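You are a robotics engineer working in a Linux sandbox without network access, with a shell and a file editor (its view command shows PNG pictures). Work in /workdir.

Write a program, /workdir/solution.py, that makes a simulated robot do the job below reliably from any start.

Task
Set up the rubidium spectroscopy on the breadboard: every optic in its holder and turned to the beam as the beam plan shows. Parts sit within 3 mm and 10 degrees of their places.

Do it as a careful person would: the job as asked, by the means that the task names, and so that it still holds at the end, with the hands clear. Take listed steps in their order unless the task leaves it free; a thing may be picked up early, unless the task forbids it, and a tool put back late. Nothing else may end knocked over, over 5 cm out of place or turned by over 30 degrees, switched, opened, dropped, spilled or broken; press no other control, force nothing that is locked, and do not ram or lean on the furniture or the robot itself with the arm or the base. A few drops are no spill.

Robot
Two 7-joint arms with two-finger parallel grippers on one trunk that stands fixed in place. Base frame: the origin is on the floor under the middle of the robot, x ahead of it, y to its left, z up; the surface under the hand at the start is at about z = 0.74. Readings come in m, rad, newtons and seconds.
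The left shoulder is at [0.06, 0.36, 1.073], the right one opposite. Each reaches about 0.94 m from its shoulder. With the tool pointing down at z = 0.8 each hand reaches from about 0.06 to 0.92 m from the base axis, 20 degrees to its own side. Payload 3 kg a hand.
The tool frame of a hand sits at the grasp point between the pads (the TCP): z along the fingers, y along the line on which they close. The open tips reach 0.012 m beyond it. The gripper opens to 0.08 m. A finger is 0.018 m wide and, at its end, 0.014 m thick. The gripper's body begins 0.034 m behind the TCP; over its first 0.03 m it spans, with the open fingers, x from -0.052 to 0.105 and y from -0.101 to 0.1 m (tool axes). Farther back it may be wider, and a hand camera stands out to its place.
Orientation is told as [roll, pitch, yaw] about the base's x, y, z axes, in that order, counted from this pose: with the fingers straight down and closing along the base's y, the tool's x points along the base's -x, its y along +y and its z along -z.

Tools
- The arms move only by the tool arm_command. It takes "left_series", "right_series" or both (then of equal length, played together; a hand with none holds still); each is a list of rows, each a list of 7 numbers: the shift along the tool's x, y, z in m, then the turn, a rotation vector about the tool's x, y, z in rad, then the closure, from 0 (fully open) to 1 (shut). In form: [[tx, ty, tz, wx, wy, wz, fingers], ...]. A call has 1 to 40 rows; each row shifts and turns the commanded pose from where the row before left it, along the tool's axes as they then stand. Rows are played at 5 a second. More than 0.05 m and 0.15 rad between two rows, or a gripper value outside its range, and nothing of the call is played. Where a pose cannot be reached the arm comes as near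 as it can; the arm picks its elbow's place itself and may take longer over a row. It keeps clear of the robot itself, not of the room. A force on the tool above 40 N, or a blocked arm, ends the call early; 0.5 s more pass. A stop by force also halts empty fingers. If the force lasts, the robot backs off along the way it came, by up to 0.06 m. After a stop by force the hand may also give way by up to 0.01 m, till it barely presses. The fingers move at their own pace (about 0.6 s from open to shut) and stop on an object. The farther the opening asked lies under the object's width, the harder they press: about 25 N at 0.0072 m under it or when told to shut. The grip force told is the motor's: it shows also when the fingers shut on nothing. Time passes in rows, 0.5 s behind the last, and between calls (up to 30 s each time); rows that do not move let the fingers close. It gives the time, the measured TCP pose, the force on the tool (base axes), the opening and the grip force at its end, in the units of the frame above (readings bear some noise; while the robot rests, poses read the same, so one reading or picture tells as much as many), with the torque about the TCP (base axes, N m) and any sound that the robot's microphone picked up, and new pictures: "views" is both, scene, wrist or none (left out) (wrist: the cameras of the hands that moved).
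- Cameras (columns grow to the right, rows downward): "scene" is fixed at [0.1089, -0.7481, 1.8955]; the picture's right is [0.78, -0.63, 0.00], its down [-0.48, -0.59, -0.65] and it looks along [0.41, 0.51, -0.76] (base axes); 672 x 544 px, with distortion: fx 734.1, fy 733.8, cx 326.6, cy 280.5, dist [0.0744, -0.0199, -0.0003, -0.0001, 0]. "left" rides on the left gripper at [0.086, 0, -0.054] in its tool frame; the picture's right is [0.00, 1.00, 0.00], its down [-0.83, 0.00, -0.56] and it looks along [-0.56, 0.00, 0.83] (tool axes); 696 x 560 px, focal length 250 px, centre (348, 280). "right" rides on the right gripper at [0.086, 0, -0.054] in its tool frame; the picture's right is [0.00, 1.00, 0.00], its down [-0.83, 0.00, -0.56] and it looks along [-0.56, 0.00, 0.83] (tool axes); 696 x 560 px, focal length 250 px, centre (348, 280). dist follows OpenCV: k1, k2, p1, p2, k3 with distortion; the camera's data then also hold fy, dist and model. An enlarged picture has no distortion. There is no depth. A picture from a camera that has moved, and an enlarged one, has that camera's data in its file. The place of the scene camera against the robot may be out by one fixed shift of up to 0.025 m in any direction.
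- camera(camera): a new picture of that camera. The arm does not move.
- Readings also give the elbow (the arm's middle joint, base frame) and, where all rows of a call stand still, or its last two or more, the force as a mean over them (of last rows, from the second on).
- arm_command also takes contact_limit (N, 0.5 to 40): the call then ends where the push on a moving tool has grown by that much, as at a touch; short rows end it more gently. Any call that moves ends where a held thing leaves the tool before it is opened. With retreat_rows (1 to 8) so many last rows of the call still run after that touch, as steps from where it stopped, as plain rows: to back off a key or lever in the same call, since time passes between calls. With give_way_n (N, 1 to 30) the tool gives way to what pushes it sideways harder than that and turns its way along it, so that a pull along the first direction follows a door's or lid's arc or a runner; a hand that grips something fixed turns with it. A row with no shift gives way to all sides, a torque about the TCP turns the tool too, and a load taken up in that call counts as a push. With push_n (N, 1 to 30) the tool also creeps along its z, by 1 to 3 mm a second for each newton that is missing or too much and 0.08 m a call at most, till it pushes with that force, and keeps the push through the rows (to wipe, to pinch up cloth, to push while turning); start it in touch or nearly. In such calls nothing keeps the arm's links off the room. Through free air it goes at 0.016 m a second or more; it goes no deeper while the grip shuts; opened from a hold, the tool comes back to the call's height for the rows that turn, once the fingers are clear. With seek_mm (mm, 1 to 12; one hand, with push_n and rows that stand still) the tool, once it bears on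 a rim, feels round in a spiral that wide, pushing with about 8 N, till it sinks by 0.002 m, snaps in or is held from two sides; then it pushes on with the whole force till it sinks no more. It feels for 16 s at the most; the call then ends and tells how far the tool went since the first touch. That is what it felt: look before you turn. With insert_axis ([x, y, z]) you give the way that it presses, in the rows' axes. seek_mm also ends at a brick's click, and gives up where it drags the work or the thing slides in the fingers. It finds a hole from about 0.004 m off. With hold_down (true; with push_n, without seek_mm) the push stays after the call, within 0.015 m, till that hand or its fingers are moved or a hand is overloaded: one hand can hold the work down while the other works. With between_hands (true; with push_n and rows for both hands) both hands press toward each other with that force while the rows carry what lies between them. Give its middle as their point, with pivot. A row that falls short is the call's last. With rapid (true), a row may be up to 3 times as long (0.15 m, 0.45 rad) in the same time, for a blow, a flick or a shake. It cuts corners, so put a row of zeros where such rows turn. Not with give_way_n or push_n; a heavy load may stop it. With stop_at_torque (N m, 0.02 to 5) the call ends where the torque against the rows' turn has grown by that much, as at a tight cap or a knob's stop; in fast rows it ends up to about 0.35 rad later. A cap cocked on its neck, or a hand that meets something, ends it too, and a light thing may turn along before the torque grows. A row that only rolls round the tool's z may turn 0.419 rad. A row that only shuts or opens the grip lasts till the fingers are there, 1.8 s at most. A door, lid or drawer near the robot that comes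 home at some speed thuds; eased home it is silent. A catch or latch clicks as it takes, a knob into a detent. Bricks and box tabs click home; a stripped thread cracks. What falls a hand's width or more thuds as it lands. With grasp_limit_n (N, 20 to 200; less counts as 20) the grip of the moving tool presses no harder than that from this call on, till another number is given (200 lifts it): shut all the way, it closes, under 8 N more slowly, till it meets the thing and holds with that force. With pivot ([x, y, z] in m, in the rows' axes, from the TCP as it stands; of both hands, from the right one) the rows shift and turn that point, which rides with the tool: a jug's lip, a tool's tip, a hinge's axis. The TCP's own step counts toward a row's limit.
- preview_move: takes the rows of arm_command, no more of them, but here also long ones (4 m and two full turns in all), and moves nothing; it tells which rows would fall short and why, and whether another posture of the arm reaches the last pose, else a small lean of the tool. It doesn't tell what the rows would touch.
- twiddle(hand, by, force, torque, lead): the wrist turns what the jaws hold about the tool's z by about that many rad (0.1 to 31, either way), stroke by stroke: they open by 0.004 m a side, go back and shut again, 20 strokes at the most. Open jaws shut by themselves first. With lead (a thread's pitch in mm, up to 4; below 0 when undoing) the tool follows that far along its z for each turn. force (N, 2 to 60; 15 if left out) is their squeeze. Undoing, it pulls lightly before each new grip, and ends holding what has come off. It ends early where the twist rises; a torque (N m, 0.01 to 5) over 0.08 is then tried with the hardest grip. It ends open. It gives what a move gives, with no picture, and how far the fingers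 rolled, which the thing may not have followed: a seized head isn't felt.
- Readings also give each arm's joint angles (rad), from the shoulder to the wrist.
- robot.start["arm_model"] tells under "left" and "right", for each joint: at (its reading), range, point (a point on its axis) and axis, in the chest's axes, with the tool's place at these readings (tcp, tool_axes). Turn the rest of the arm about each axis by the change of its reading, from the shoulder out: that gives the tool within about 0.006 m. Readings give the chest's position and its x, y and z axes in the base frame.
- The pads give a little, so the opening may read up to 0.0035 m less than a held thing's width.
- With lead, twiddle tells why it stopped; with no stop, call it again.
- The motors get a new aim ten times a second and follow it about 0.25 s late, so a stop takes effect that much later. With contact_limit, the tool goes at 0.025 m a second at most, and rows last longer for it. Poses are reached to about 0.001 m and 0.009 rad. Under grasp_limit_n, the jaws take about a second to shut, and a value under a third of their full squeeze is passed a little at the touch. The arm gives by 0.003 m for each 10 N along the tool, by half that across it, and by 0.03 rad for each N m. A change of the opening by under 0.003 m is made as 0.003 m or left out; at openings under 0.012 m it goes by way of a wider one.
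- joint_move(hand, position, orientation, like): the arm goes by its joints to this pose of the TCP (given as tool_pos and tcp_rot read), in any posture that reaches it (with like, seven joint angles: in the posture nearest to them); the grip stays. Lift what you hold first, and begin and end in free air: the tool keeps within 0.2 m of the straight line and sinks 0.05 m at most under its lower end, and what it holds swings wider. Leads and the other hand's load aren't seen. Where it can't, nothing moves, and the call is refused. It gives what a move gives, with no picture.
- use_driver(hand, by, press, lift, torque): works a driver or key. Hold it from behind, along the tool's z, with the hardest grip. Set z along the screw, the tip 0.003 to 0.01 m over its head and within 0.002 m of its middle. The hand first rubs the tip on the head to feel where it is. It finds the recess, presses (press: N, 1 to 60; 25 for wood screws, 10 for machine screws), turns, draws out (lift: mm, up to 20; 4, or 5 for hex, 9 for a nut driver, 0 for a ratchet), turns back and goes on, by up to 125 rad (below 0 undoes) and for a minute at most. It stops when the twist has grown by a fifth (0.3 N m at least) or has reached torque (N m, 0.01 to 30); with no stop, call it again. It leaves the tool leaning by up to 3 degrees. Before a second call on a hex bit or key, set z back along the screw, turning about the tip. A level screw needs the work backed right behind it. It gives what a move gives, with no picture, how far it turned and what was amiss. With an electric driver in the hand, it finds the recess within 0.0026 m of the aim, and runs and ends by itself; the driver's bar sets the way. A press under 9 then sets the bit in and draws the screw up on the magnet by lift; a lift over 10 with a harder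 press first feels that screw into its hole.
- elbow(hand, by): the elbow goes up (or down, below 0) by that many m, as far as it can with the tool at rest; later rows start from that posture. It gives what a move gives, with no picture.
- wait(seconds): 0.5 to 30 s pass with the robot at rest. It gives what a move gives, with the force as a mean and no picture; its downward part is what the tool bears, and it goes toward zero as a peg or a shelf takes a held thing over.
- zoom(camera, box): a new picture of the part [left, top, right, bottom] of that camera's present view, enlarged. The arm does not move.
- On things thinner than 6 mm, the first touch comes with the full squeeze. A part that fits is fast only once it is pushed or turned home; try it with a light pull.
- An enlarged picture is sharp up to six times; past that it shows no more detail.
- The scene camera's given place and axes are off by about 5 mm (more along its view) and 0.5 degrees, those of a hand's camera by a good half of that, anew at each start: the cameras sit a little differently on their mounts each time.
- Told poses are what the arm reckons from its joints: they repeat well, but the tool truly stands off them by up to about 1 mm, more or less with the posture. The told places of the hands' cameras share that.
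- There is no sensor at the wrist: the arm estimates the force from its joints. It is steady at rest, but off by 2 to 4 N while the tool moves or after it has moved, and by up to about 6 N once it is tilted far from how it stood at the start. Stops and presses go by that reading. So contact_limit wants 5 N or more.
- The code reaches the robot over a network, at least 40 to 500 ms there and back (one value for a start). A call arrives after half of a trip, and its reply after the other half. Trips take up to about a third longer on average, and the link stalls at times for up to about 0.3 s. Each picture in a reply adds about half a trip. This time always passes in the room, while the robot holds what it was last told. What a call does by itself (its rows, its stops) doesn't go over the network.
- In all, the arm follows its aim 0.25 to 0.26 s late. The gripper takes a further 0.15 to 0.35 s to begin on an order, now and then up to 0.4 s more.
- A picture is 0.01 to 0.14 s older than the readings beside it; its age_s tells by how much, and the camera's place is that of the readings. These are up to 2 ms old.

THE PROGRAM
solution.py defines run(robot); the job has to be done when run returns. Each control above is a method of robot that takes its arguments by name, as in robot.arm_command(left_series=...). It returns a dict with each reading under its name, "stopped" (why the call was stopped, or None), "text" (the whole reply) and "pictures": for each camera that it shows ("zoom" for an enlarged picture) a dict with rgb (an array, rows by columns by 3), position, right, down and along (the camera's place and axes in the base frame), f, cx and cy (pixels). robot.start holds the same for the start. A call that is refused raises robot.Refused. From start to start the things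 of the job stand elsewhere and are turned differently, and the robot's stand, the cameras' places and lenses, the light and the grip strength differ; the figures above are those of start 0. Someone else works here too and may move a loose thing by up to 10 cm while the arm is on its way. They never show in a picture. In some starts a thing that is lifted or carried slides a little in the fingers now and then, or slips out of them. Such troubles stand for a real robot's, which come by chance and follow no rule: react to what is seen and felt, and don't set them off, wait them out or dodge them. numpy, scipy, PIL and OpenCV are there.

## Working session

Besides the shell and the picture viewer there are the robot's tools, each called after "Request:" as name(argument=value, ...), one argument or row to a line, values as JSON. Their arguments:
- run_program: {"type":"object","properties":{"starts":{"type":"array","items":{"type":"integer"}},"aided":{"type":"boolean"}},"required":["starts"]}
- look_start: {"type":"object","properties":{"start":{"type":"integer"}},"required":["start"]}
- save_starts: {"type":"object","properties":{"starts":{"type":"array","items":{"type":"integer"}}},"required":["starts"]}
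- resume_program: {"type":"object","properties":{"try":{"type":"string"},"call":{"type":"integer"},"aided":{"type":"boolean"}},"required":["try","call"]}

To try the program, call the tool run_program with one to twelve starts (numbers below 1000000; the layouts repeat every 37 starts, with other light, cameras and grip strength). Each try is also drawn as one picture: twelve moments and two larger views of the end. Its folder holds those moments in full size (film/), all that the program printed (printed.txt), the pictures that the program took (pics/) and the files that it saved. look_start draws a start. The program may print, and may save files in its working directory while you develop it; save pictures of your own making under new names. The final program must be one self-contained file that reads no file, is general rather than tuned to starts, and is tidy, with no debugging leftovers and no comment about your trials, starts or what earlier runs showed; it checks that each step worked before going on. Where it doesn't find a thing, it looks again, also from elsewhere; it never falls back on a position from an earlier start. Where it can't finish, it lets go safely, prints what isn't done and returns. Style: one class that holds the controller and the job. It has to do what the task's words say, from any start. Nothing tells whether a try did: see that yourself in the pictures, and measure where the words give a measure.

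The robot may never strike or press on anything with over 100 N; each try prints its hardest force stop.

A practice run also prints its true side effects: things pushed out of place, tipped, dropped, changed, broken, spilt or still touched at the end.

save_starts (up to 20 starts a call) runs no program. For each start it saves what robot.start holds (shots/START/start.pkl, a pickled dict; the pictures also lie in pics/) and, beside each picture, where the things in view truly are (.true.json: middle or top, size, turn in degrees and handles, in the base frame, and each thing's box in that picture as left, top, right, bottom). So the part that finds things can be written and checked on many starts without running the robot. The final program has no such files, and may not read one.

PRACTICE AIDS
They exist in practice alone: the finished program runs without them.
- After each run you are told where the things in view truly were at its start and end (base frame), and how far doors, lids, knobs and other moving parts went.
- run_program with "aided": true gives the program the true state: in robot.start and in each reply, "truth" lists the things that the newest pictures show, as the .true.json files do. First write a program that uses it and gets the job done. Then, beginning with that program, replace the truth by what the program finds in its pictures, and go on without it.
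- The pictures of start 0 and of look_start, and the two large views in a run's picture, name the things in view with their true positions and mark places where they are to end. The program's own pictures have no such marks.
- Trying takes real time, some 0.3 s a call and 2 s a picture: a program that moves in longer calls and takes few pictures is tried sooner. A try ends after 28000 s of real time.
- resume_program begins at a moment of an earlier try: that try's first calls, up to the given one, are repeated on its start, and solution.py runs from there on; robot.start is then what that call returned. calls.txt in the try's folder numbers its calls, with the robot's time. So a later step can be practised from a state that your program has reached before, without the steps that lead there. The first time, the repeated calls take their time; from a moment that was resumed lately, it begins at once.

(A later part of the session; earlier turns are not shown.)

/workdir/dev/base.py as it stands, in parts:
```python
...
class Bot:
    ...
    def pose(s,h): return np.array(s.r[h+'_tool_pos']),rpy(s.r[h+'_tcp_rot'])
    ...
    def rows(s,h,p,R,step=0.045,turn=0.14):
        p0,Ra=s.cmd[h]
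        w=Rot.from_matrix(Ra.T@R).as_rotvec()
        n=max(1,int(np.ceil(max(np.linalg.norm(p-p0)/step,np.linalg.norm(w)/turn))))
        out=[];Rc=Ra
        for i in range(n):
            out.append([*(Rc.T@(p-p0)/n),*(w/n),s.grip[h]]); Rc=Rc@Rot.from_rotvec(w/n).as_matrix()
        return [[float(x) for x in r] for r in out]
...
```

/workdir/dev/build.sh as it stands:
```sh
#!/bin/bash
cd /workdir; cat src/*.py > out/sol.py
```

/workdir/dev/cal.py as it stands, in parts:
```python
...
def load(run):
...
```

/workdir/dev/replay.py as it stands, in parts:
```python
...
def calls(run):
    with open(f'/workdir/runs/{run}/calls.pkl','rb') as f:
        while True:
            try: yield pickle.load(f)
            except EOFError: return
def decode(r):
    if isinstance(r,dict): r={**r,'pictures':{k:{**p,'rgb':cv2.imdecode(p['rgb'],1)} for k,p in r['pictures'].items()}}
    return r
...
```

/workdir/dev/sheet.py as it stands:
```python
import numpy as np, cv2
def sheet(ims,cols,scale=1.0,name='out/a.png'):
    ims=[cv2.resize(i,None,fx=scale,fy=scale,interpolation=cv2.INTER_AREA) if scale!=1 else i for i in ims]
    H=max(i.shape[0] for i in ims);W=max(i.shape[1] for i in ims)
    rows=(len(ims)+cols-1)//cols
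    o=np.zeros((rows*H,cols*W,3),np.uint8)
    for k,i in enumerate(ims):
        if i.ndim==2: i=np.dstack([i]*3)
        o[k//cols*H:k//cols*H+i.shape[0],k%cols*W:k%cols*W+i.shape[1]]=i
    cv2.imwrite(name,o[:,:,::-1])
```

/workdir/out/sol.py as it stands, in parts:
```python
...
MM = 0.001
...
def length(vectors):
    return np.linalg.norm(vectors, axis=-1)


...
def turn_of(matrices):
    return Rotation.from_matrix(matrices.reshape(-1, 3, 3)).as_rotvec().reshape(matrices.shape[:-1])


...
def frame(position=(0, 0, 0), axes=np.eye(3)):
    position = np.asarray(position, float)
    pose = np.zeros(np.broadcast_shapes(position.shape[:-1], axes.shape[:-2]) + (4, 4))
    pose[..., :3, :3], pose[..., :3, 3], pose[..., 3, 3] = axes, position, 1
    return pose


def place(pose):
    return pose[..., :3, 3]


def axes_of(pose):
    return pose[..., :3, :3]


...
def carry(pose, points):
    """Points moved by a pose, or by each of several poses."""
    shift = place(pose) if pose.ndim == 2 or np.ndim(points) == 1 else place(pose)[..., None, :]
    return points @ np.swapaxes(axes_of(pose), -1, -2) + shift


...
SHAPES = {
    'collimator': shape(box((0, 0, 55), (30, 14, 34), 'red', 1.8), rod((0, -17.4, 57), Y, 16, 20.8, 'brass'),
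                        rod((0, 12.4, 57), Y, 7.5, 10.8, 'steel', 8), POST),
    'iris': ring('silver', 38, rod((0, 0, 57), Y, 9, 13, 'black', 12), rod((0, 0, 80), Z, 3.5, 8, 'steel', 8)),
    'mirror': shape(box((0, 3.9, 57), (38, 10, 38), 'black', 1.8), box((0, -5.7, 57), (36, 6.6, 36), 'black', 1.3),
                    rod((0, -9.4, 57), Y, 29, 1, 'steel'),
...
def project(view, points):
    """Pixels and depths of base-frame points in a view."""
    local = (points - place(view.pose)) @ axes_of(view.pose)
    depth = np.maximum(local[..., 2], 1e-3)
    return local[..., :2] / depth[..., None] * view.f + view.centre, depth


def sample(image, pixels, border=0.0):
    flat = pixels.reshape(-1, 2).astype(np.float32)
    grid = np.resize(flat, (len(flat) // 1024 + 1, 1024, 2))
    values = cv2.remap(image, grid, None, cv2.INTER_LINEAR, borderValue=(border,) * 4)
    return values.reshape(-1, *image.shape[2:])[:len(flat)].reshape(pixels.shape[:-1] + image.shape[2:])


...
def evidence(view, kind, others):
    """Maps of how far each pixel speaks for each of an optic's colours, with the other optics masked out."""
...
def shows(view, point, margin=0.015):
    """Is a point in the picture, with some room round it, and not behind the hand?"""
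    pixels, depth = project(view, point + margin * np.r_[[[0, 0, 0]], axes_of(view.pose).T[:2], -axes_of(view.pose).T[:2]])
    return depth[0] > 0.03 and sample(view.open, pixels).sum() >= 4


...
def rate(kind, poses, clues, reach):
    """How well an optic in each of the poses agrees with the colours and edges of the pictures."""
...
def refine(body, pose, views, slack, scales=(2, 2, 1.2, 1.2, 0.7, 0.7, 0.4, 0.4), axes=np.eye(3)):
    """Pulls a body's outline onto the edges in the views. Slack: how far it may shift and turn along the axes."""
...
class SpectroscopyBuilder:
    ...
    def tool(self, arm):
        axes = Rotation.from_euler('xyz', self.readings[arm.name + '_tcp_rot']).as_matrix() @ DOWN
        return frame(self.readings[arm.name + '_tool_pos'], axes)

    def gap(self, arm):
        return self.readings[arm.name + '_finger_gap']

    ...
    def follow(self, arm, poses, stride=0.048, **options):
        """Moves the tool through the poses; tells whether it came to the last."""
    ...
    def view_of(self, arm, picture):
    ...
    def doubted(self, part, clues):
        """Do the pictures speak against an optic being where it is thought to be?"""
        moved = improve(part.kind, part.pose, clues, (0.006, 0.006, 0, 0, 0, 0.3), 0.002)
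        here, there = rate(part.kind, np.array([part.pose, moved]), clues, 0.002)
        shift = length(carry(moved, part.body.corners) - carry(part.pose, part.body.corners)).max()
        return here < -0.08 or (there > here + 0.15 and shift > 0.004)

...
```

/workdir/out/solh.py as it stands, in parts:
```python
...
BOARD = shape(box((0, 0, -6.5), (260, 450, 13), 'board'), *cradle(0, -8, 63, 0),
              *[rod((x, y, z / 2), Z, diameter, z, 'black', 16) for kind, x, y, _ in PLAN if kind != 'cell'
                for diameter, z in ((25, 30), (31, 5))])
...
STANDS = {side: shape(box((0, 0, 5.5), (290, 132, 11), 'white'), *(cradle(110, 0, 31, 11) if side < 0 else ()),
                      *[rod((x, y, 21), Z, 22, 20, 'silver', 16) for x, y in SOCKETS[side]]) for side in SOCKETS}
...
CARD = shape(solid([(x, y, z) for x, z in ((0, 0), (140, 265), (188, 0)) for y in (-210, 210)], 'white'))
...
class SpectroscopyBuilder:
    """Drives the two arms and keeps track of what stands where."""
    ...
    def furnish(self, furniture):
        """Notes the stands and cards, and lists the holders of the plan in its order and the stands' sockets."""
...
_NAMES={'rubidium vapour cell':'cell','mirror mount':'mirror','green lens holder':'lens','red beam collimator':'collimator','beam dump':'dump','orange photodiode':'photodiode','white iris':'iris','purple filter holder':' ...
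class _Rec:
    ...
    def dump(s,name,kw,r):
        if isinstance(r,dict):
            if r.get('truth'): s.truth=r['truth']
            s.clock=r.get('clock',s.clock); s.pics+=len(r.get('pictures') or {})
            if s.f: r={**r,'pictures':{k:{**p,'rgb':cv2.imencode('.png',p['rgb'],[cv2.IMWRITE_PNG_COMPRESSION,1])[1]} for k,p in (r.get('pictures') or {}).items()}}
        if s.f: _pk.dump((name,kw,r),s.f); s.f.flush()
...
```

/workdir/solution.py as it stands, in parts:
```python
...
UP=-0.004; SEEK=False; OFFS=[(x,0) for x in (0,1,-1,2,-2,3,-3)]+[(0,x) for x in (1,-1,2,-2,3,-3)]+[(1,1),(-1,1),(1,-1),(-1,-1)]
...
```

Request:
resume_program(
  try="008_start1",
  call=47,
  aided=true,
)

```text
start 1: the program ran to its end; ended at 182 s after 53 calls; force stops 0; side effects: sp mirror2 is still touched; picture: runs/009_start1/film.png
truly, at the start (base frame, m): rubidium vapour cell middle [0.674, -0.133, 0.765], turned -39.0 degrees; blue waveplate middle [0.574, 0.171, 0.789], turned -37.0 degrees; mirror mount middle [0.553, 0.058, 0.791], turned -49.0 degrees; orange photodiode middle [0.448, -0.022, 0.785], turned -150.0 degrees; white iris middle [0.624, -0.008, 0.791], turned 39.0 degrees; mirror mount middle [0.66, 0.051, 0.791], turned 57.0 degrees; purple filter holder middle [0.529, -0.013, 0.79], turned -96.0 degrees; splitter cube middle [0.435, 0.114, 0.773], turned -121.0 degrees; green lens holder middle [0.473, -0.263, 0.791], turned 107.0 degrees; mirror mount middle [0.756, -0.34, 0.778], turned 23.0 degrees; red beam collimator middle [0.384, -0.466, 0.776], turned 152.0 degrees; yellow waveplate middle [0.611, -0.547, 0.778], turned 45.0 degrees; mirror mount middle [0.58, -0.234, 0.791], turned -22.0 degrees; beam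 dump middle [0.608, -0.386, 0.785], turned -148.0 degrees; post stand middle [0.554, 0.233, 0.755], turned -95.0 degrees; post stand middle [0.556, -0.444, 0.755], turned -91.0 degrees
truly, at the end (base frame, m): rubidium vapour cell middle [0.674, -0.133, 0.765], turned -39.0 degrees; blue waveplate middle [0.574, 0.171, 0.789], turned -37.0 degrees; mirror mount middle [0.553, 0.058, 0.791], turned -49.0 degrees; orange photodiode middle [0.448, -0.022, 0.785], turned -150.0 degrees; white iris middle [0.624, -0.008, 0.791], turned 39.0 degrees; mirror mount middle [0.684, 0.098, 0.827], turned -45.0 degrees; purple filter holder middle [0.529, -0.013, 0.79], turned -96.0 degrees; splitter cube middle [0.435, 0.114, 0.773], turned -121.0 degrees; green lens holder middle [0.473, -0.263, 0.791], turned 107.0 degrees; mirror mount middle [0.756, -0.34, 0.778], turned 23.0 degrees; red beam collimator middle [0.384, -0.466, 0.776], turned 152.0 degrees; yellow waveplate middle [0.611, -0.547, 0.778], turned 45.0 degrees; mirror mount middle [0.58, -0.234, 0.791], turned -22.0 degrees; beam dump middle [0.608, -0.386, 0.785], turned -148.0 degrees; post stand middle [0.554, 0.233, 0.755], turned -95.0 degrees; beam plan middle [0.947, 0.14, 0.873], turned -86.0 degrees
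```

```bash
cd /workdir && cat runs/009_start1/log.txt
(cat out/sol.py; echo "UP=-0.008; SEEK=False; OFFS=[(x,0) for x in (0,1,-1,2,-2,3,-3)]+[(0,x) for x in (1,-1,2,-2,3,-3)]+[(1,1),(-1,1),(1,-1),(-1,-1),(-1.5,2),(-2,2.5)]"; cat dev/x1.py) > solution.py
```

```text
[0. 0.] top [-0.4 -0.2 -4.1] end [  0.5   0.3 -33.5] [-1.8, -1.4, 0.2] 118.8
[1. 0.] top [-0.2 -0.6 -3.9] end [  0.5  -0.7 -10.6] [0.4, 1.5, -0.7] 122.8
[-1.  0.] top [-0.7 -0.3 -4.8] end [ -0.1  -0.1 -11.1] [1.0, -0.7, 0.0] 126.5
[2. 0.] top [ 0.7  0.1 -4.1] end [  1.1   0.3 -11.1] [1.0, -2.0, -1.0] 130.2
[-2.  0.] top [-2.  -0.5 -4.1] end [-1.9 -0.5 -9.5] [-2.1, -1.3, -0.7] 133.8
[3. 0.] top [ 3.1  0.7 -3.8] end [ 3.3  0.6 -9.7] [0.3, -1.9, -2.8] 137.3
[-3.  0.] top [-3.2  0.  -3.7] end [-2.9  0.1 -9.7] [1.4, 0.2, 0.6] 140.9
[0. 1.] top [ 0.   0.3 -4.4] end [  0.3   0.8 -16.7] [1.6, -0.9, -2.9] 144.8
[ 0. -1.] top [-0.8 -1.2 -4. ] end [  0.7   0.3 -33.8] [1.7, 2.0, 0.5] 149.8
[0. 2.] top [-1.1  1.1 -4.7] end [ -0.7   1.  -11.3] [0.8, -1.4, -2.5] 154.0
[ 0. -2.] top [-0.5 -2.  -4.4] end [-0.1 -1.8 -9.9] [0.6, -0.7, -0.8] 157.6
[0. 3.] top [-0.4  2.9 -3.5] end [  0.5   2.2 -10.9] [0.3, -2.8, -1.7] 161.3
[ 0. -3.] top [-1.2 -2.8 -4.8] end [-0.7 -2.4 -9.9] [1.2, -1.2, 1.7] 165.0
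[1. 1.] top [ 0.6  1.  -3.9] end [  0.6   1.  -11.6] [-1.8, 0.4, -2.2] 168.7
[-1.  1.] top [-0.8  1.1 -3.8] end [ -0.1   0.8 -33.8] [1.1, -1.9, -1.1] 173.2
[ 1. -1.] top [-0.2 -1.2 -4.3] end [  0.3   0.2 -11.4] [1.4, -1.1, 0.7] 177.4
[-1. -1.] top [-1.4 -2.4 -4.4] end [-0.8 -2.3 -9.9] [0.5, -1.9, -0.8] 181.0
```

Request:
resume_program(
  try="008_start1",
  call=223,
  aided=true,
)

```text
start 1: the program ran to its end; ended at 552 s after 59 calls; force stops 0; side effects: sp mirror0 is still touched; picture: runs/010_start1/film.png
truly, at the start (base frame, m): rubidium vapour cell middle [0.674, -0.133, 0.765], turned -39.0 degrees; blue waveplate middle [0.574, 0.171, 0.789], turned -37.0 degrees; mirror mount middle [0.553, 0.058, 0.791], turned -49.0 degrees; orange photodiode middle [0.448, -0.022, 0.785], turned -150.0 degrees; white iris middle [0.624, -0.008, 0.791], turned 39.0 degrees; mirror mount middle [0.66, 0.051, 0.791], turned 57.0 degrees; purple filter holder middle [0.529, -0.013, 0.79], turned -96.0 degrees; splitter cube middle [0.435, 0.114, 0.773], turned -121.0 degrees; green lens holder middle [0.473, -0.263, 0.791], turned 107.0 degrees; mirror mount middle [0.756, -0.34, 0.778], turned 23.0 degrees; red beam collimator middle [0.384, -0.466, 0.776], turned 152.0 degrees; yellow waveplate middle [0.611, -0.547, 0.778], turned 45.0 degrees; mirror mount middle [0.58, -0.234, 0.791], turned -22.0 degrees; beam dump middle [0.608, -0.386, 0.785], turned -148.0 degrees; post stand middle [0.554, 0.233, 0.755], turned -95.0 degrees; post stand middle [0.556, -0.444, 0.755], turned -91.0 degrees
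truly, at the end (base frame, m): rubidium vapour cell middle [0.674, -0.133, 0.765], turned -39.0 degrees; blue waveplate middle [0.573, 0.172, 0.789], turned -38.0 degrees; mirror mount middle [0.436, 0.209, 0.816], turned -155.0 degrees; orange photodiode middle [0.448, -0.022, 0.785], turned -150.0 degrees; white iris middle [0.68, 0.025, 0.797], turned 0.0 degrees; mirror mount middle [0.686, 0.101, 0.797], turned -45.0 degrees; purple filter holder middle [0.529, -0.013, 0.79], turned -96.0 degrees; splitter cube middle [0.435, 0.114, 0.773], turned -121.0 degrees; green lens holder middle [0.473, -0.263, 0.791], turned 107.0 degrees; mirror mount middle [0.756, -0.34, 0.778], turned 23.0 degrees; red beam collimator middle [0.384, -0.466, 0.776], turned 152.0 degrees; yellow waveplate middle [0.611, -0.547, 0.778], turned 45.0 degrees; mirror mount middle [0.58, -0.234, 0.791], turned -22.0 degrees; beam dump middle [0.608, -0.386, 0.785], turned -148.0 degrees; post stand middle [0.554, 0.234, 0.755], turned -96.0 degrees; post stand middle [0.556, -0.444, 0.755], turned -91.0 degrees
```

```bash
cd /workdir && cat runs/010_start1/log.txt; ls runs/010_start1 runs/010_start1/film
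```

```text
[0. 0.] top [-0.3  0.8 -7.7] end [ -0.7   0.  -14.4] [0.5, -3.2, -1.5] 482.1
[1. 0.] top [ 1.4  1.1 -8.2] end [  1.   -0.2 -14.7] [-2.8, -1.9, 0.6] 485.7
[-1.  0.] top [-0.4  0.4 -7.5] end [ -0.8  -0.1 -14.2] [0.1, -1.8, -1.7] 489.3
[2. 0.] top [ 2.5  0.6 -8.2] end [  1.9   0.5 -13.7] [0.2, -0.9, -0.7] 492.9
[-2.  0.] top [-1.8 -0.2 -7.7] end [ -1.3  -0.2 -14.4] [1.8, -3.2, -0.2] 496.6
[3. 0.] top [ 2.6  0.3 -8.1] end [  2.4   0.  -14. ] [-0.7, -2.5, 0.6] 500.2
[-3.  0.] top [-2.4  0.2 -7.4] end [ -2.7  -0.7 -13.9] [0.4, -2.6, -0.2] 503.8
[0. 1.] top [ 0.2  1.5 -7.4] end [ -0.4   1.3 -14.2] [-2.0, -0.2, 1.8] 507.6
[ 0. -1.] top [ 0.6 -0.2 -7.9] end [  0.9  -1.5 -33.8] [0.5, -3.5, 0.8] 512.0
[0. 2.] top [-0.4  3.3 -8.4] end [ -0.2   2.7 -14.3] [0.2, -1.8, -0.6] 516.0
[ 0. -2.] top [ 0.2 -1.8 -8.2] end [  0.8  -2.4 -34.2] [-1.0, -1.0, 0.1] 520.5
[0. 3.] top [-0.7  3.4 -7.7] end [ -0.8   3.1 -14.8] [1.4, -1.8, -2.6] 524.5
[ 0. -3.] top [ 0.  -3.  -7.6] end [  0.5  -3.5 -16.3] [-0.2, -0.7, -1.2] 528.3
[1. 1.] top [ 0.8  1.7 -8.1] end [  0.8   2.1 -15.3] [0.9, -0.9, -2.9] 531.9
[-1.  1.] top [-0.6  0.2 -7.7] end [ -0.9   0.7 -15.7] [0.2, -3.4, -0.1] 535.6
[ 1. -1.] top [ 0.8 -1.2 -7.8] end [  1.1  -1.3 -16.2] [1.7, -2.4, -1.4] 539.3
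[-1. -1.] top [-0.7 -1.3 -8. ] end [ -1.   -1.4 -16.1] [-0.1, -3.2, -0.9] 543.0
[-1.5  2. ] top [-1.2  2.9 -7.9] end [ -1.8   2.7 -16.2] [-0.3, -1.1, 0.1] 546.7
[-2.   2.5] top [-1.4  2.6 -8.2] end [ -1.8   2.  -16.6] [-0.6, -1.8, 0.1] 550.4
runs/010_start1:
calls.txt
film
film.png
log.txt
pics
printed.txt
solution.py

runs/010_start1/film:
00_112s.png
01_130s.png
02_156s.png
03_177s.png
04_217s.png
05_248s.png
06_295s.png
07_334s.png
08_394s.png
09_438s.png
10_515s.png
11_552s.png
```

```bash
cd /workdir && cat > dev/x1.py <<'E'
# experiment: capture range
class X1(SpectroscopyBuilder):
    def __init__(s,robot):
        s.robot=robot; s.readings=robot.wait(seconds=0.5)
        s.arm=Record(name='left',closure=1.0,side=1); s.arm.aim=s.tool(s.arm)
    def go(s):
        a=s.arm; home=a.aim.copy(); out=open('log.txt','w')
        def say(*x): print(*x,file=out,flush=True)
        def pos(): return np.round((place(s.tool(a))-place(home))*1e3,1), np.round(np.degrees(turn_of(axes_of(s.tool(a))@axes_of(home).T)),1)
        up=frame(Z*UP)@home
        s.follow(a,[up],0.01)
        for d in OFFS:
            d=np.r_[d,0]*MM
            s.follow(a,[frame(d+Z*0.004+X*0.003)@up,frame(d)@up],0.01); p0=pos()[0]; t0=s.readings['clock']
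            s.follow(a,[frame(d+Z*(UP-0.011))@home],0.0015,contact_limit=LIM); p1=pos()[0]
            say(np.round(d[:2]*1e3,1),'top',p0,'end',p1,s.readings['left_contact_force'],bool(s.readings['stopped']),round(s.readings['clock']-t0,1))
            if s.readings['stopped']:
                t0=s.readings['clock']
                s.follow(a,[a.aim]*2,push_n=PUSH,seek_mm=SEEK,insert_axis=[float(v) for v in -a.aim[2,:3]]); a.aim=s.tool(a)
                say('   seek',*pos(),s.readings['left_contact_force'],round(s.readings['clock']-t0,1),s.readings['stopped'],[l for l in s.readings['text'].split('\n') if ':' not in l[:22]])
            a.aim=frame(place(a.aim),axes_of(home))
            s.follow(a,[frame(Z*(up[2,3]-a.aim[2,3]))@a.aim],0.01)
def run(robot): X1(robot).go()
E
(cat out/sol.py; echo "UP=-0.005; SEEK=4; PUSH=10; LIM=7; OFFS=[(x,0) for x in (0,1,-1,2,-2,3,-3)]+[(0,x) for x in (1,-1,2,-2,3,-3)]"; cat dev/x1.py) > solution.py
```

```text
(no output)
```

Request:
resume_program(
  try="008_start1",
  call=47,
  aided=true,
)

```text
start 1: the program ran to its end; ended at 239 s after 50 calls; force stops 0; side effects: sp mirror2 is still touched; picture: runs/011_start1/film.png
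truly, at the start (base frame, m): rubidium vapour cell middle [0.674, -0.133, 0.765], turned -39.0 degrees; blue waveplate middle [0.574, 0.171, 0.789], turned -37.0 degrees; mirror mount middle [0.553, 0.058, 0.791], turned -49.0 degrees; orange photodiode middle [0.448, -0.022, 0.785], turned -150.0 degrees; white iris middle [0.624, -0.008, 0.791], turned 39.0 degrees; mirror mount middle [0.66, 0.051, 0.791], turned 57.0 degrees; purple filter holder middle [0.529, -0.013, 0.79], turned -96.0 degrees; splitter cube middle [0.435, 0.114, 0.773], turned -121.0 degrees; green lens holder middle [0.473, -0.263, 0.791], turned 107.0 degrees; mirror mount middle [0.756, -0.34, 0.778], turned 23.0 degrees; red beam collimator middle [0.384, -0.466, 0.776], turned 152.0 degrees; yellow waveplate middle [0.611, -0.547, 0.778], turned 45.0 degrees; mirror mount middle [0.58, -0.234, 0.791], turned -22.0 degrees; beam dump middle [0.608, -0.386, 0.785], turned -148.0 degrees; post stand middle [0.554, 0.233, 0.755], turned -95.0 degrees; post stand middle [0.556, -0.444, 0.755], turned -91.0 degrees
truly, at the end (base frame, m): rubidium vapour cell middle [0.674, -0.133, 0.765], turned -39.0 degrees; blue waveplate middle [0.574, 0.171, 0.789], turned -37.0 degrees; mirror mount middle [0.553, 0.058, 0.791], turned -49.0 degrees; orange photodiode middle [0.448, -0.022, 0.785], turned -150.0 degrees; white iris middle [0.624, -0.008, 0.791], turned 39.0 degrees; mirror mount middle [0.686, 0.102, 0.826], turned -45.0 degrees; purple filter holder middle [0.529, -0.013, 0.79], turned -96.0 degrees; splitter cube middle [0.435, 0.114, 0.773], turned -121.0 degrees; green lens holder middle [0.473, -0.263, 0.791], turned 107.0 degrees; mirror mount middle [0.756, -0.34, 0.778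], turned 23.0 degrees; red beam collimator middle [0.384, -0.466, 0.776], turned 152.0 degrees; yellow waveplate middle [0.611, -0.547, 0.778], turned 45.0 degrees; mirror mount middle [0.58, -0.234, 0.791], turned -22.0 degrees; beam dump middle [0.608, -0.386, 0.785], turned -148.0 degrees; post stand middle [0.554, 0.233, 0.755], turned -95.0 degrees; beam plan middle [0.947, 0.14, 0.873], turned -86.0 degrees
```

```bash
cd /workdir && cat runs/011_start1/log.txt
```

```text
[0. 0.] top [-0.1  0.  -4.6] end [  0.4   0.4 -16.3] [1.5, 1.1, 1.6] False 2.4
[1. 0.] top [ 0.7 -0.6 -5.1] end [  1.2   0.  -10.6] [-2.3, -0.6, 0.5] True 2.1
   seek [  0.8   0.5 -33.5] [ 0.2  0.2 -0.1] [-1.3, -1.5, -1.5] 4.1 stopped in row 2 (left hand): it sank and bears again, or is held from two sides; the commanded pose is now the measured one ["left joints allow a turn about the tool's z of: [2.094, -4.538]", 'the left tool went since the first touch: [-0.0005, 0.0003, -0.0225]', 'stopped in row 2 (left hand): it sank and bears again, or is held from two sides; the commanded pose is now the measured one']
[-1.  0.] top [-1.4  0.  -5.8] end [  0.1   0.4 -16. ] [3.2, -0.6, -1.0] False 2.4
[2. 0.] top [ 1.7 -0.2 -5.5] end [  1.2   0.2 -11.2] [0.5, -0.2, 0.7] True 2.2
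   seek [  0.7   0.7 -33.3] [ 0.   0.3 -0.2] [0.8, 0.3, 2.1] 3.8 stopped in row 2 (left hand): it sank and bears again, or is held from two sides; the commanded pose is now the measured one ["left joints allow a turn about the tool's z of: [2.094, -4.538]", 'the left tool went since the first touch: [-0.001, 0.0006, -0.0225]', 'stopped in row 2 (left hand): it sank and bears again, or is held from two sides; the commanded pose is now the measured one']
[-2.  0.] top [-1.8  0.1 -5.9] end [ -0.5   0.7 -11.7] [3.2, 0.0, -1.1] True 2.3
   seek [ -1.    0.4 -33.5] [-0.6  0.7 -0.8] [12.6, -8.2, 2.9] 19.6 None ["left joints allow a turn about the tool's z of: [2.094, -4.538]", 'the left tool went since the first touch: [-0.0008, -0.0005, -0.0003]']
[3. 0.] top [ 3.8 -0.2 -5.3] end [ 3.9 -0.2 -9.7] [-0.6, 0.6, -1.3] True 2.2
   seek [ -0.1   0.5 -33.8] [-0.2  0.4 -0. ] [-2.4, -1.4, 1.9] 9.5 stopped in row 2 (left hand): it sank and bears again, or is held from two sides; the commanded pose is now the measured one ["left joints allow a turn about the tool's z of: [2.094, -4.538]", 'the left tool went since the first touch: [-0.004, 0.0009, -0.0241]', 'stopped in row 2 (left hand): it sank and bears again, or is held from two sides; the commanded pose is now the measured one']
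[-3.  0.] top [-3.   0.  -5.2] end [ -1.4   0.8 -15.5] [3.5, 0.1, 0.8] False 2.4
[0. 1.] top [-0.3  1.3 -5.2] end [ -0.4   0.8 -17.1] [-0.6, -1.7, -2.3] False 2.4
[ 0. -1.] top [-0.4 -0.6 -5.4] end [  0.   -0.1 -11.2] [1.2, -2.6, 0.9] True 2.3
   seek [  0.1   0.2 -33.9] [-0.1  0.6 -0. ] [0.6, -1.4, 0.8] 4.0 stopped in row 2 (left hand): it sank and bears again, or is held from two sides; the commanded pose is now the measured one ["left joints allow a turn about the tool's z of: [2.094, -4.538]", 'the left tool went since the first touch: [-0.0002, 0.0007, -0.0226]', 'stopped in row 2 (left hand): it sank and bears again, or is held from two sides; the commanded pose is now the measured one']
[0. 2.] top [ 0.1  2.2 -4.9] end [  0.2   1.2 -11.4] [0.3, -2.7, 1.7] True 2.3
   seek [  0.1   0.  -33.9] [0.8 0.6 0. ] [0.2, -1.4, -0.3] 3.9 stopped in row 2 (left hand): it sank and bears again, or is held from two sides; the commanded pose is now the measured one ["left joints allow a turn about the tool's z of: [2.094, -4.538]", 'the left tool went since the first touch: [-0.0003, -0.0014, -0.0222]', 'stopped in row 2 (left hand): it sank and bears again, or is held from two sides; the commanded pose is now the measured one']
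[ 0. -2.] top [ 0.4 -2.9 -4.7] end [  0.7  -1.4 -11.2] [-1.4, 0.4, 0.1] True 2.4
   seek [  0.2   0.5 -33.8] [-0.4  0.7 -0. ] [-0.3, -0.4, 1.0] 3.7 stopped in row 2 (left hand): it sank and bears again, or is held from two sides; the commanded pose is now the measured one ["left joints allow a turn about the tool's z of: [2.094, -4.538]", 'the left tool went since the first touch: [-0.0003, 0.0022, -0.0228]', 'stopped in row 2 (left hand): it sank and bears again, or is held from two sides; the commanded pose is now the measured one']
[0. 3.] top [ 1.1  3.4 -5.6] end [  1.    3.6 -10.1] [1.0, -1.3, -1.5] True 2.3
   seek [  0.6   1.6 -34.1] [-1.1  0.6  0. ] [1.6, -2.3, 0.0] 5.5 stopped in row 2 (left hand): it sank and bears again, or is held from two sides; the commanded pose is now the measured one ["left joints allow a turn about the tool's z of: [2.094, -4.538]", 'the left tool went since the first touch: [-0.0006, -0.0018, -0.024]', 'stopped in row 2 (left hand): it sank and bears again, or is held from two sides; the commanded pose is now the measured one']
[ 0. -3.] top [ 0.  -2.3 -4.9] end [ 0.8 -2.6 -9.9] [0.6, -1.0, 0.4] True 2.3
   seek [  0.8   1.5 -34. ] [-1.2  1.1  0. ] [1.1, -2.2, 0.2] 6.4 stopped in row 2 (left hand): it sank and bears again, or is held from two sides; the commanded pose is now the measured one ["left joints allow a turn about the tool's z of: [2.094, -4.538]", 'the left tool went since the first touch: [0.0003, 0.0041, -0.0239]', 'stopped in row 2 (left hand): it sank and bears again, or is held from two sides; the commanded pose is now the measured one']
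```

```bash
cd /workdir && sed -i "s/s.readings\['stopped'\],\[l for l in s.readings\['text'\].split('\\\\n') if ':' not in l\[:22\]\])/str(s.readings['stopped'])[28:80])/" dev/x1.py && grep -n seek dev/x1.py | tail -1; (cat out/sol.py; echo "UP=-0.009; SEEK=4; PUSH=10; LIM=10; OFFS=[(x+0.8,-2) for x in (0,1,-1,2,-2,3,-3)]+[(0.8,x-2) for x in (1,-1,2,-2,3,-3)]"; cat dev/x1.py) > solution.py
```

```text
20:                say('   seek',*pos(),s.readings['left_contact_force'],round(s.readings['clock']-t0,1),str(s.readings['stopped'])[28:80])
```

Request:
resume_program(
  try="008_start1",
  call=223,
  aided=true,
)

```text
start 1: the program ran to its end; ended at 571 s after 47 calls; force stops 0; side effects: sp mirror0 is still touched; picture: runs/012_start1/film.png
truly, at the start (base frame, m): rubidium vapour cell middle [0.674, -0.133, 0.765], turned -39.0 degrees; blue waveplate middle [0.574, 0.171, 0.789], turned -37.0 degrees; mirror mount middle [0.553, 0.058, 0.791], turned -49.0 degrees; orange photodiode middle [0.448, -0.022, 0.785], turned -150.0 degrees; white iris middle [0.624, -0.008, 0.791], turned 39.0 degrees; mirror mount middle [0.66, 0.051, 0.791], turned 57.0 degrees; purple filter holder middle [0.529, -0.013, 0.79], turned -96.0 degrees; splitter cube middle [0.435, 0.114, 0.773], turned -121.0 degrees; green lens holder middle [0.473, -0.263, 0.791], turned 107.0 degrees; mirror mount middle [0.756, -0.34, 0.778], turned 23.0 degrees; red beam collimator middle [0.384, -0.466, 0.776], turned 152.0 degrees; yellow waveplate middle [0.611, -0.547, 0.778], turned 45.0 degrees; mirror mount middle [0.58, -0.234, 0.791], turned -22.0 degrees; beam dump middle [0.608, -0.386, 0.785], turned -148.0 degrees; post stand middle [0.554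, 0.233, 0.755], turned -95.0 degrees; post stand middle [0.556, -0.444, 0.755], turned -91.0 degrees
truly, at the end (base frame, m): rubidium vapour cell middle [0.674, -0.133, 0.765], turned -39.0 degrees; blue waveplate middle [0.573, 0.171, 0.789], turned -37.0 degrees; mirror mount middle [0.442, 0.201, 0.813], turned -155.0 degrees; orange photodiode middle [0.448, -0.022, 0.785], turned -150.0 degrees; white iris middle [0.68, 0.025, 0.797], turned 0.0 degrees; mirror mount middle [0.686, 0.101, 0.797], turned -45.0 degrees; purple filter holder middle [0.529, -0.013, 0.79], turned -96.0 degrees; splitter cube middle [0.435, 0.114, 0.773], turned -121.0 degrees; green lens holder middle [0.473, -0.263, 0.791], turned 107.0 degrees; mirror mount middle [0.756, -0.34, 0.778], turned 23.0 degrees; red beam collimator middle [0.384, -0.466, 0.776], turned 152.0 degrees; yellow waveplate middle [0.611, -0.547, 0.778], turned 45.0 degrees; mirror mount middle [0.58, -0.234, 0.791], turned -22.0 degrees; beam dump middle [0.608, -0.386, 0.785], turned -148.0 degrees; post stand middle [0.554, 0.233, 0.755], turned -95.0 degrees; post stand middle [0.556, -0.444, 0.755], turned -91.0 degrees
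```

```bash
cd /workdir && cut -c1-200 runs/012_start1/log.txt
```

```text
[ 0.8 -2. ] top [ 0.3 -1.8 -9. ] end [  0.3  -1.1 -19.9] [1.5, -4.0, -2.1] False 2.4
[ 1.8 -2. ] top [ 1.5 -1.5 -9.2] end [  1.2  -1.8 -20.3] [-2.3, -1.1, 0.0] False 2.4
[-0.2 -2. ] top [-0.3 -2.3 -9.8] end [ -0.2  -2.  -20.5] [-0.9, 1.0, -1.7] False 2.4
[ 2.8 -2. ] top [  3.3  -1.6 -10.3] end [  2.2  -2.3 -14.7] [-0.8, -1.5, -1.2] True 2.0
   seek [  0.8  -1.6 -33.8] [-0.2  0.1  0.1] [0.4, -2.2, -1.3] 3.8 : it sank and bears again, or is held from two sides
[-1.2 -2. ] top [-1.2 -1.7 -8.9] end [ -0.5  -2.2 -19.7] [3.0, -0.8, -1.2] False 2.4
[ 3.8 -2. ] top [ 3.7 -1.8 -9.4] end [  3.4  -2.3 -14.5] [-2.6, -2.8, -1.9] True 2.3
   seek [  1.8  -2.9 -33.8] [ 0.5 -0.2  0.3] [-0.6, -3.4, -0.7] 4.2 : it sank and bears again, or is held from two sides
[-2.2 -2. ] top [-3.1 -2.3 -9.1] end [ -2.2  -2.5 -13.8] [-0.4, -1.6, -0.9] True 1.9
   seek [  1.   -3.4 -34. ] [ 0.5 -0.3  0.3] [-0.4, -1.5, 1.3] 5.5 : it sank and bears again, or is held from two sides
[ 0.8 -1. ] top [ 0.3 -1.7 -8.9] end [  0.7  -2.4 -19.4] [-0.6, -5.3, -1.5] False 2.4
[ 0.8 -3. ] top [ 0.5 -3.5 -9.3] end [  0.9  -3.5 -20.2] [-0.6, -0.5, -1.1] False 2.4
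[0.8 0. ] top [ 0.8 -0.2 -9.5] end [  0.9  -0.2 -14. ] [0.2, -1.8, -0.5] True 1.8
   seek [  1.2  -2.8 -33.8] [-0.1  0.4  0.2] [-0.6, -3.0, 0.0] 5.2 : it sank and bears again, or is held from two sides
[ 0.8 -4. ] top [ 1.  -3.5 -8.9] end [  1.2  -3.4 -20. ] [-1.2, -1.3, -1.5] False 2.4
[0.8 1. ] top [ 0.7  1.5 -9.2] end [  1.1   1.3 -14.1] [1.2, -0.3, -0.5] True 1.8
   seek [  2.7  -1.9 -34. ] [-1.   0.9  0.3] [-0.2, -1.0, -0.6] 6.0 : it sank and bears again, or is held from two sides
[ 0.8 -5. ] top [ 1.1 -4.4 -9.2] end [  0.8  -4.8 -14.2] [-0.9, -2.8, -1.0] True 1.8
   seek [  2.2  -2.8 -33.9] [-0.9  0.9  0.3] [3.0, -1.9, -0.4] 6.0 : it sank and bears again, or is held from two sides
```

```bash
cd /workdir
for d in runs/007_start*; do echo $d $(stat -c %y $d/solution.py | cut -c12-19) $(stat -c %y $d/calls.txt | cut -c12-19) $(ls -t --time-style=full-iso -l $d/pics | sed -n '2p;$p' | awk '{print substr($7,1,8)}'); done; cat dev/off.py dev/t13.py; df -h /workdir | tail -1; du -sh runs/008_start1
```

```text
runs/007_start0 07:21:51 00:00:00 00:00:00 00:00:00
runs/007_start1 07:22:25 00:00:00 00:00:00 00:00:00
runs/007_start10 07:22:59 00:00:00 00:00:00 00:00:00
runs/007_start11 07:21:50 00:00:00 00:00:00 00:00:00
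runs/007_start2 07:21:50 00:00:00 00:00:00 00:00:00
runs/007_start3 07:22:23 00:00:00 00:00:00 00:00:00
runs/007_start4 07:22:56 00:00:00 00:00:00 00:00:00
runs/007_start5 07:22:25 00:00:00 00:00:00 00:00:00
runs/007_start6 07:22:24 00:00:00 00:00:00 00:00:00
runs/007_start7 07:23:01 00:00:00 00:00:00 00:00:00
runs/007_start8 07:21:52 00:00:00 00:00:00 00:00:00
runs/007_start9 07:23:01 00:00:00 00:00:00 00:00:00
import sys,pickle,time,os; sys.path[:0]=['/workdir/out','/workdir/dev']
os.system('/workdir/dev/build.sh')
from sol import *
from sheet import sheet
from models import NAMES
R0=np.diag([-1.,1,-1])
def hand_solids(g=80):
    return [box((0,0,-50),(48,208,32),'steel')]+[solid([(x,s*y,z) for x in(-10.5,10.5) for y,z in((g/2,12),(g/2+15,12),(g/2,-34),(g/2+27,-24),(g/2+27,-34))],'steel') for s in(-1,1)]
def survey(s):
    V=[]; L=pickle.load(open(f'/workdir/runs/007_start{s}/log.pkl','rb')); hs=hand_solids()
    for d in L:
        for h,p in d['pictures'].items():
            p['rgb']=cv2.imdecode(p['rgb'],1); st=d['state']
            tool=frame(st[h+'_tool_pos'],Rotation.from_euler('xyz',st[h+'_tcp_rot']).as_matrix()@R0)
            v=develop(p,np.eye(4),[(tool,hs)]); v.side=1 if h=='left' else -1; v.rgb=p['rgb']; V.append(v)
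    T={}
    for d in L:
        for t in d.get('truth') or []: T[(t['name'],tuple(np.round(t['centre'],2)))]=t
    return V,list(T.values())
def dr(v,b,P,im,k,col=(0,255,0),off=(0,0)):
    pts,ac,rim=outline(b,carry(inverse(P),place(v.pose)),1500); px,d=project(v,carry(P,pts))
    for p in px[d>0.02]: cv2.circle(im,tuple(np.round(((p-off+.5)*k-.5)*16).astype(int)),10,col,-1,cv2.LINE_AA,4)
def scene(s):
    V,T=survey(s); B,mounts,F=pickle.load(open(f'/workdir/out/f{s}.pkl','rb'))
    for v in V: v.pose=v.told@mounts[v.side]
    fx=[Record(body=TABLE,pose=B),Record(body=BOARD,pose=B)]+[Record(body=CARD if c else STANDS[sd],pose=P,side=sd) for sd,c,P in F]
    return V,T,fx
from replay import *
class K(recorded('008_start1')._Dev):
    def sight_seat(s,arm,target):
        h0=arm.hold; r=super().sight_seat(arm,target)
        K.got.append(dict(n=s.robot.n,kind=arm.load.kind,h0=h0,hold=arm.hold,view=s.last,target=target.pose,seat=target.seat.pose,sk=target.seat.kind,fit=r,truth=s.robot.truth)); return r
    def close_up(s,arm,points): s.last=super().close_up(arm,points); return s.last
K.got=[]
b=replay('008_start1',260,K)
pickle.dump(K.got,open('out/hover.pkl','wb'))
pickle.dump(([a.mount for a in b.arms],b.board.pose,[(f.side,len(f.body.solids)==1,f.pose) for f in b.furniture]),open('out/state8.pkl','wb'))
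/dev/vda        252G  3.1G   79G   4% /
658M	runs/008_start1
```

```bash
cd /workdir && cat dev/t5.py dev/t8.py; cat > dev/t15.py <<'E'
# evidence statistics on run 008 views: present vs absent
from replay import *
from solh import _NAMES
mounts,B,F=pickle.load(open('out/state8.pkl','rb'))
it=calls('008_start1'); start=decode(next(it)[2])
class R: pass
r=R(); r.start=start
b=SpectroscopyBuilder(r)
for a,m in zip(b.arms,mounts): a.mount=m
b.board=Record(body=BOARD,pose=B); b.furnish([Record(body=CARD if c else STANDS[sd],pose=P,side=sd) for sd,c,P in F])
P=pickle.load(open('out/p1.pkl','rb')); print(P[0])
E
python dev/t15.py
```

```text
from off import *
ORDER=['collimator','photodiode','yellow waveplate','lens','cube','filter','blue waveplate','cell','mirror','dump','iris']
def tc(t): return np.array(t['centre'])
def err(r,T):
    k=r.kind; cs=r.body.corners[r.body.corners[:,2]<(0.077 if k=='iris' else 1)]
    c=carry(r.pose,(cs.min(0)+cs.max(0))/2); t=min([t for t in T if NAMES.get(t['name'])==k],key=lambda t:length(c-tc(t)))
    yaw=np.degrees(np.arctan2(r.pose[1,0],r.pose[0,0]))-t['yaw']; m=180 if k in TWO_WAYS else 360
    return length(c-tc(t))*1e3,(yaw+m/2)%m-m/2,np.degrees(np.arccos(np.clip(r.pose[2,2],-1,1)))-t['tilt']
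if __name__=='__main__':
  for s in map(int,sys.argv[1:]):
    V,T,fx=scene(s); t0=time.time()
    for v in V: explain(v,fx)
    B=fx[0].pose; xs=B[0,3]+np.arange(-.22,.34,.004); ys=B[1,3]+np.arange(-.62,.62,.004); found=[]; o=[]
    for k in ORDER:
        q=k[:3]
        for n in range(4 if k=='mirror' else 1):
            r=search(k,lambda C:hot_spots(k,C,xs,ys,{'mirror':5,'dump':8,'iris':10}.get(k,2)),V,fx,found,[])
            if not r: q+=' NONE'; continue
            found.append(r)
            e,y,tl=err(r,T); q+=f" {r.score*100:.0f}"+(f"[{e:.0f}mm {y:.0f}° {tl:.0f}°]" if e>3 or abs(y)>5 or (abs(tl)>4 and k!='cell') else '')
        o.append(q)
    print(s,' '.join(o),f't{time.time()-t0:.0f}',flush=True)
    pickle.dump([(f.kind,f.pose) for f in found],open(f'out/p{s}.pkl','wb'))
# offline planner test: plays the plan out with perfect moves
from off import *
class Fake:
    class Refused(Exception): pass
def builder(s):
    r=Fake(); r.start=pickle.load(open(f'/workdir/shots/{s}/start.pkl','rb'))
    b=SpectroscopyBuilder(r); B,mounts,F=pickle.load(open(f'/workdir/out/f{s}.pkl','rb'))
    b.board=Record(body=BOARD,pose=B); b.furnish([Record(body=CARD if c else STANDS[sd],pose=P,side=sd) for sd,c,P in F])
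    b.parts=[Record(kind=k,body=SHAPES[k],pose=P,moved=0,misses=0,handy=None,stuck=None) for k,P in pickle.load(open(f'/workdir/out/p{s}.pkl','rb'))]
    return b
def tell(m):
    seat=m.target.seat; g=m.part.pose@m.hold; e=m.target.pose@m.hold
    to='floor' if seat is None else ('HOME' if seat.kind==m.part.kind else 'holder' if seat.kind else 'socket')
    return f"{m.part.kind[:4]}>{to}:{m.arm.name[0]}{m.cost:.1f}"+(f"(w{m.way.width*1e3:.0f} l{np.degrees(lean_of(axes_of(g))):.0f}/{np.degrees(lean_of(axes_of(e))):.0f})" if m.cost>0.9 else '')
if __name__=='__main__':
  for s in map(int,sys.argv[1:]):
    b=builder(s); t0=time.time(); o=[]; worst=0
    for k in range(40):
        t1=time.time(); m=b.next_move(); worst=max(worst,time.time()-t1)
        if not m: break
        o.append(tell(m)); m.part.pose=unrolled(m.part.kind,m.target.pose); m.part.moved+=1
    print(s,len(o),'left',[p.kind for p,_ in b.open_jobs()],' '.join(o),f't{time.time()-t0:.0f} worst{worst:.0f}',flush=True)
('collimator', array([[-8.71500949e-01, -4.90386256e-01, -2.72324869e-03,
         3.82451910e-01],
       [ 4.90389817e-01, -8.71502832e-01, -8.00355242e-04,
        -4.70237516e-01],
       [-1.98083574e-03, -2.03296378e-03,  9.99995972e-01,
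         7.40349801e-01],
       [ 0.00000000e+00,  0.00000000e+00,  0.00000000e+00,
         1.00000000e+00]]))
```

```bash
cd /workdir && sed -i '$ d' dev/t15.py && cat >> dev/t15.py <<'E'
P=[Record(kind=k,body=SHAPES[k],pose=p) for k,p in pickle.load(open('out/p1.pkl','rb'))]
def centre(p):
    cs=p.body.corners; cs=cs[cs[:,2]<{'iris':.077,'dump':.069}.get(p.kind,1)]; return carry(p.pose,(cs.min(0)+cs.max(0))/2)
known={}; rows=[]; n=0; k=0
for name,kw,rep in it:
    n+=1
    if not isinstance(rep,dict): continue
    if 'left_tool_pos' in rep: b.readings=rep
    if name!='camera' or n<33: continue
    k+=1
    arm=[a for a in b.arms if a.name==kw['camera']][0]
    if b.gap(arm)<0.045 or (k%3 and b.tool(arm)[2,3]>0.95) or k%2: continue
    T=rep['truth']; v=b.view_of(arm,decode(rep)['pictures'][arm.name])
    for p in P:
        c=centre(p)
        if not shows(v,carry(p.pose,p.body.head)) or length(c-place(v.pose))>0.3: continue
        near=[t for t in T if length(c-t['centre'])<0.05 and t['name'] in _NAMES]
        here=any(_NAMES[t['name']]==p.kind and length(c-t['centre'])<0.004 for t in near)
        if near and not here and any(length(c-t['centre'])<0.035 for t in near): continue
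        clues=[evidence(v,p.kind,[q for q in P if q is not p])]
        fit,sup=refine(p.body,p.pose,clues,(0.005,0.005,0.001,0.01,0.01,0.3))
        sc=rate(p.kind,fit[None],clues,0.0013)[0]; s0=rate(p.kind,p.pose[None],clues,0.002)[0]
        sh=length(carry(fit,p.body.corners)-carry(p.pose,p.body.corners)).max()
        free=sample(clues[0].free,project(v,carry(p.pose,p.body.skin[::5,:3]))[0]).mean()
        rows.append((n,p.kind,here,length(c-place(v.pose)),free,s0,sc,sup,sh,b.doubted(p,clues)))
pickle.dump(rows,open('out/stats.pkl','wb'))
A=np.array([r[2:] for r in rows],float); np.set_printoptions(precision=2,suppress=True,linewidth=150)
for h in (1,0):
    a=A[A[:,0]==h]; print('present' if h else 'absent',len(a),'doubted',a[:,-1].mean()); a[:,6]*=1e3
    print('dist free s0 sc sup shift'); print(np.percentile(a[:,1:-1],[0,1,5,25,50,75,95,99,100],axis=0))
E
time python dev/t15.py
```

```text
present 555 doubted 0.0
dist free s0 sc sup shift
[[ 0.13  0.   -0.03 -0.04  0.4   0.09]
 [ 0.17  0.03 -0.01 -0.02  0.47  0.29]
 [ 0.18  0.04  0.   -0.    0.49  0.58]
 [ 0.2   0.44  0.24  0.23  0.52  1.06]
 [ 0.24  0.8   0.32  0.31  0.55  1.41]
 [ 0.27  0.91  0.38  0.38  0.58  1.95]
 [ 0.3   1.    0.47  0.46  0.63  2.81]
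 [ 0.3   1.    0.48  0.47  0.66  3.36]
 [ 0.3   1.    0.51  0.5   0.7   3.48]]
absent 57 doubted 0.8947368421052632
dist free s0 sc sup shift
[[ 0.18  0.29 -0.36 -0.38  0.08  0.5 ]
 [ 0.18  0.32 -0.32 -0.34  0.1   0.54]
 [ 0.21  0.42 -0.29 -0.3   0.14  0.6 ]
 [ 0.25  0.71 -0.28 -0.29  0.15  0.99]
 [ 0.28  0.71 -0.28 -0.29  0.16  1.27]
 [ 0.28  0.71 -0.19 -0.21  0.19  1.56]
 [ 0.28  0.92 -0.02 -0.04  0.31  2.89]
 [ 0.28  0.99  0.08  0.06  0.35  3.41]
 [ 0.28  1.    0.12  0.1   0.4   3.47]]
real	0m43.374s
user	0m41.603s
sys	0m1.928s
```

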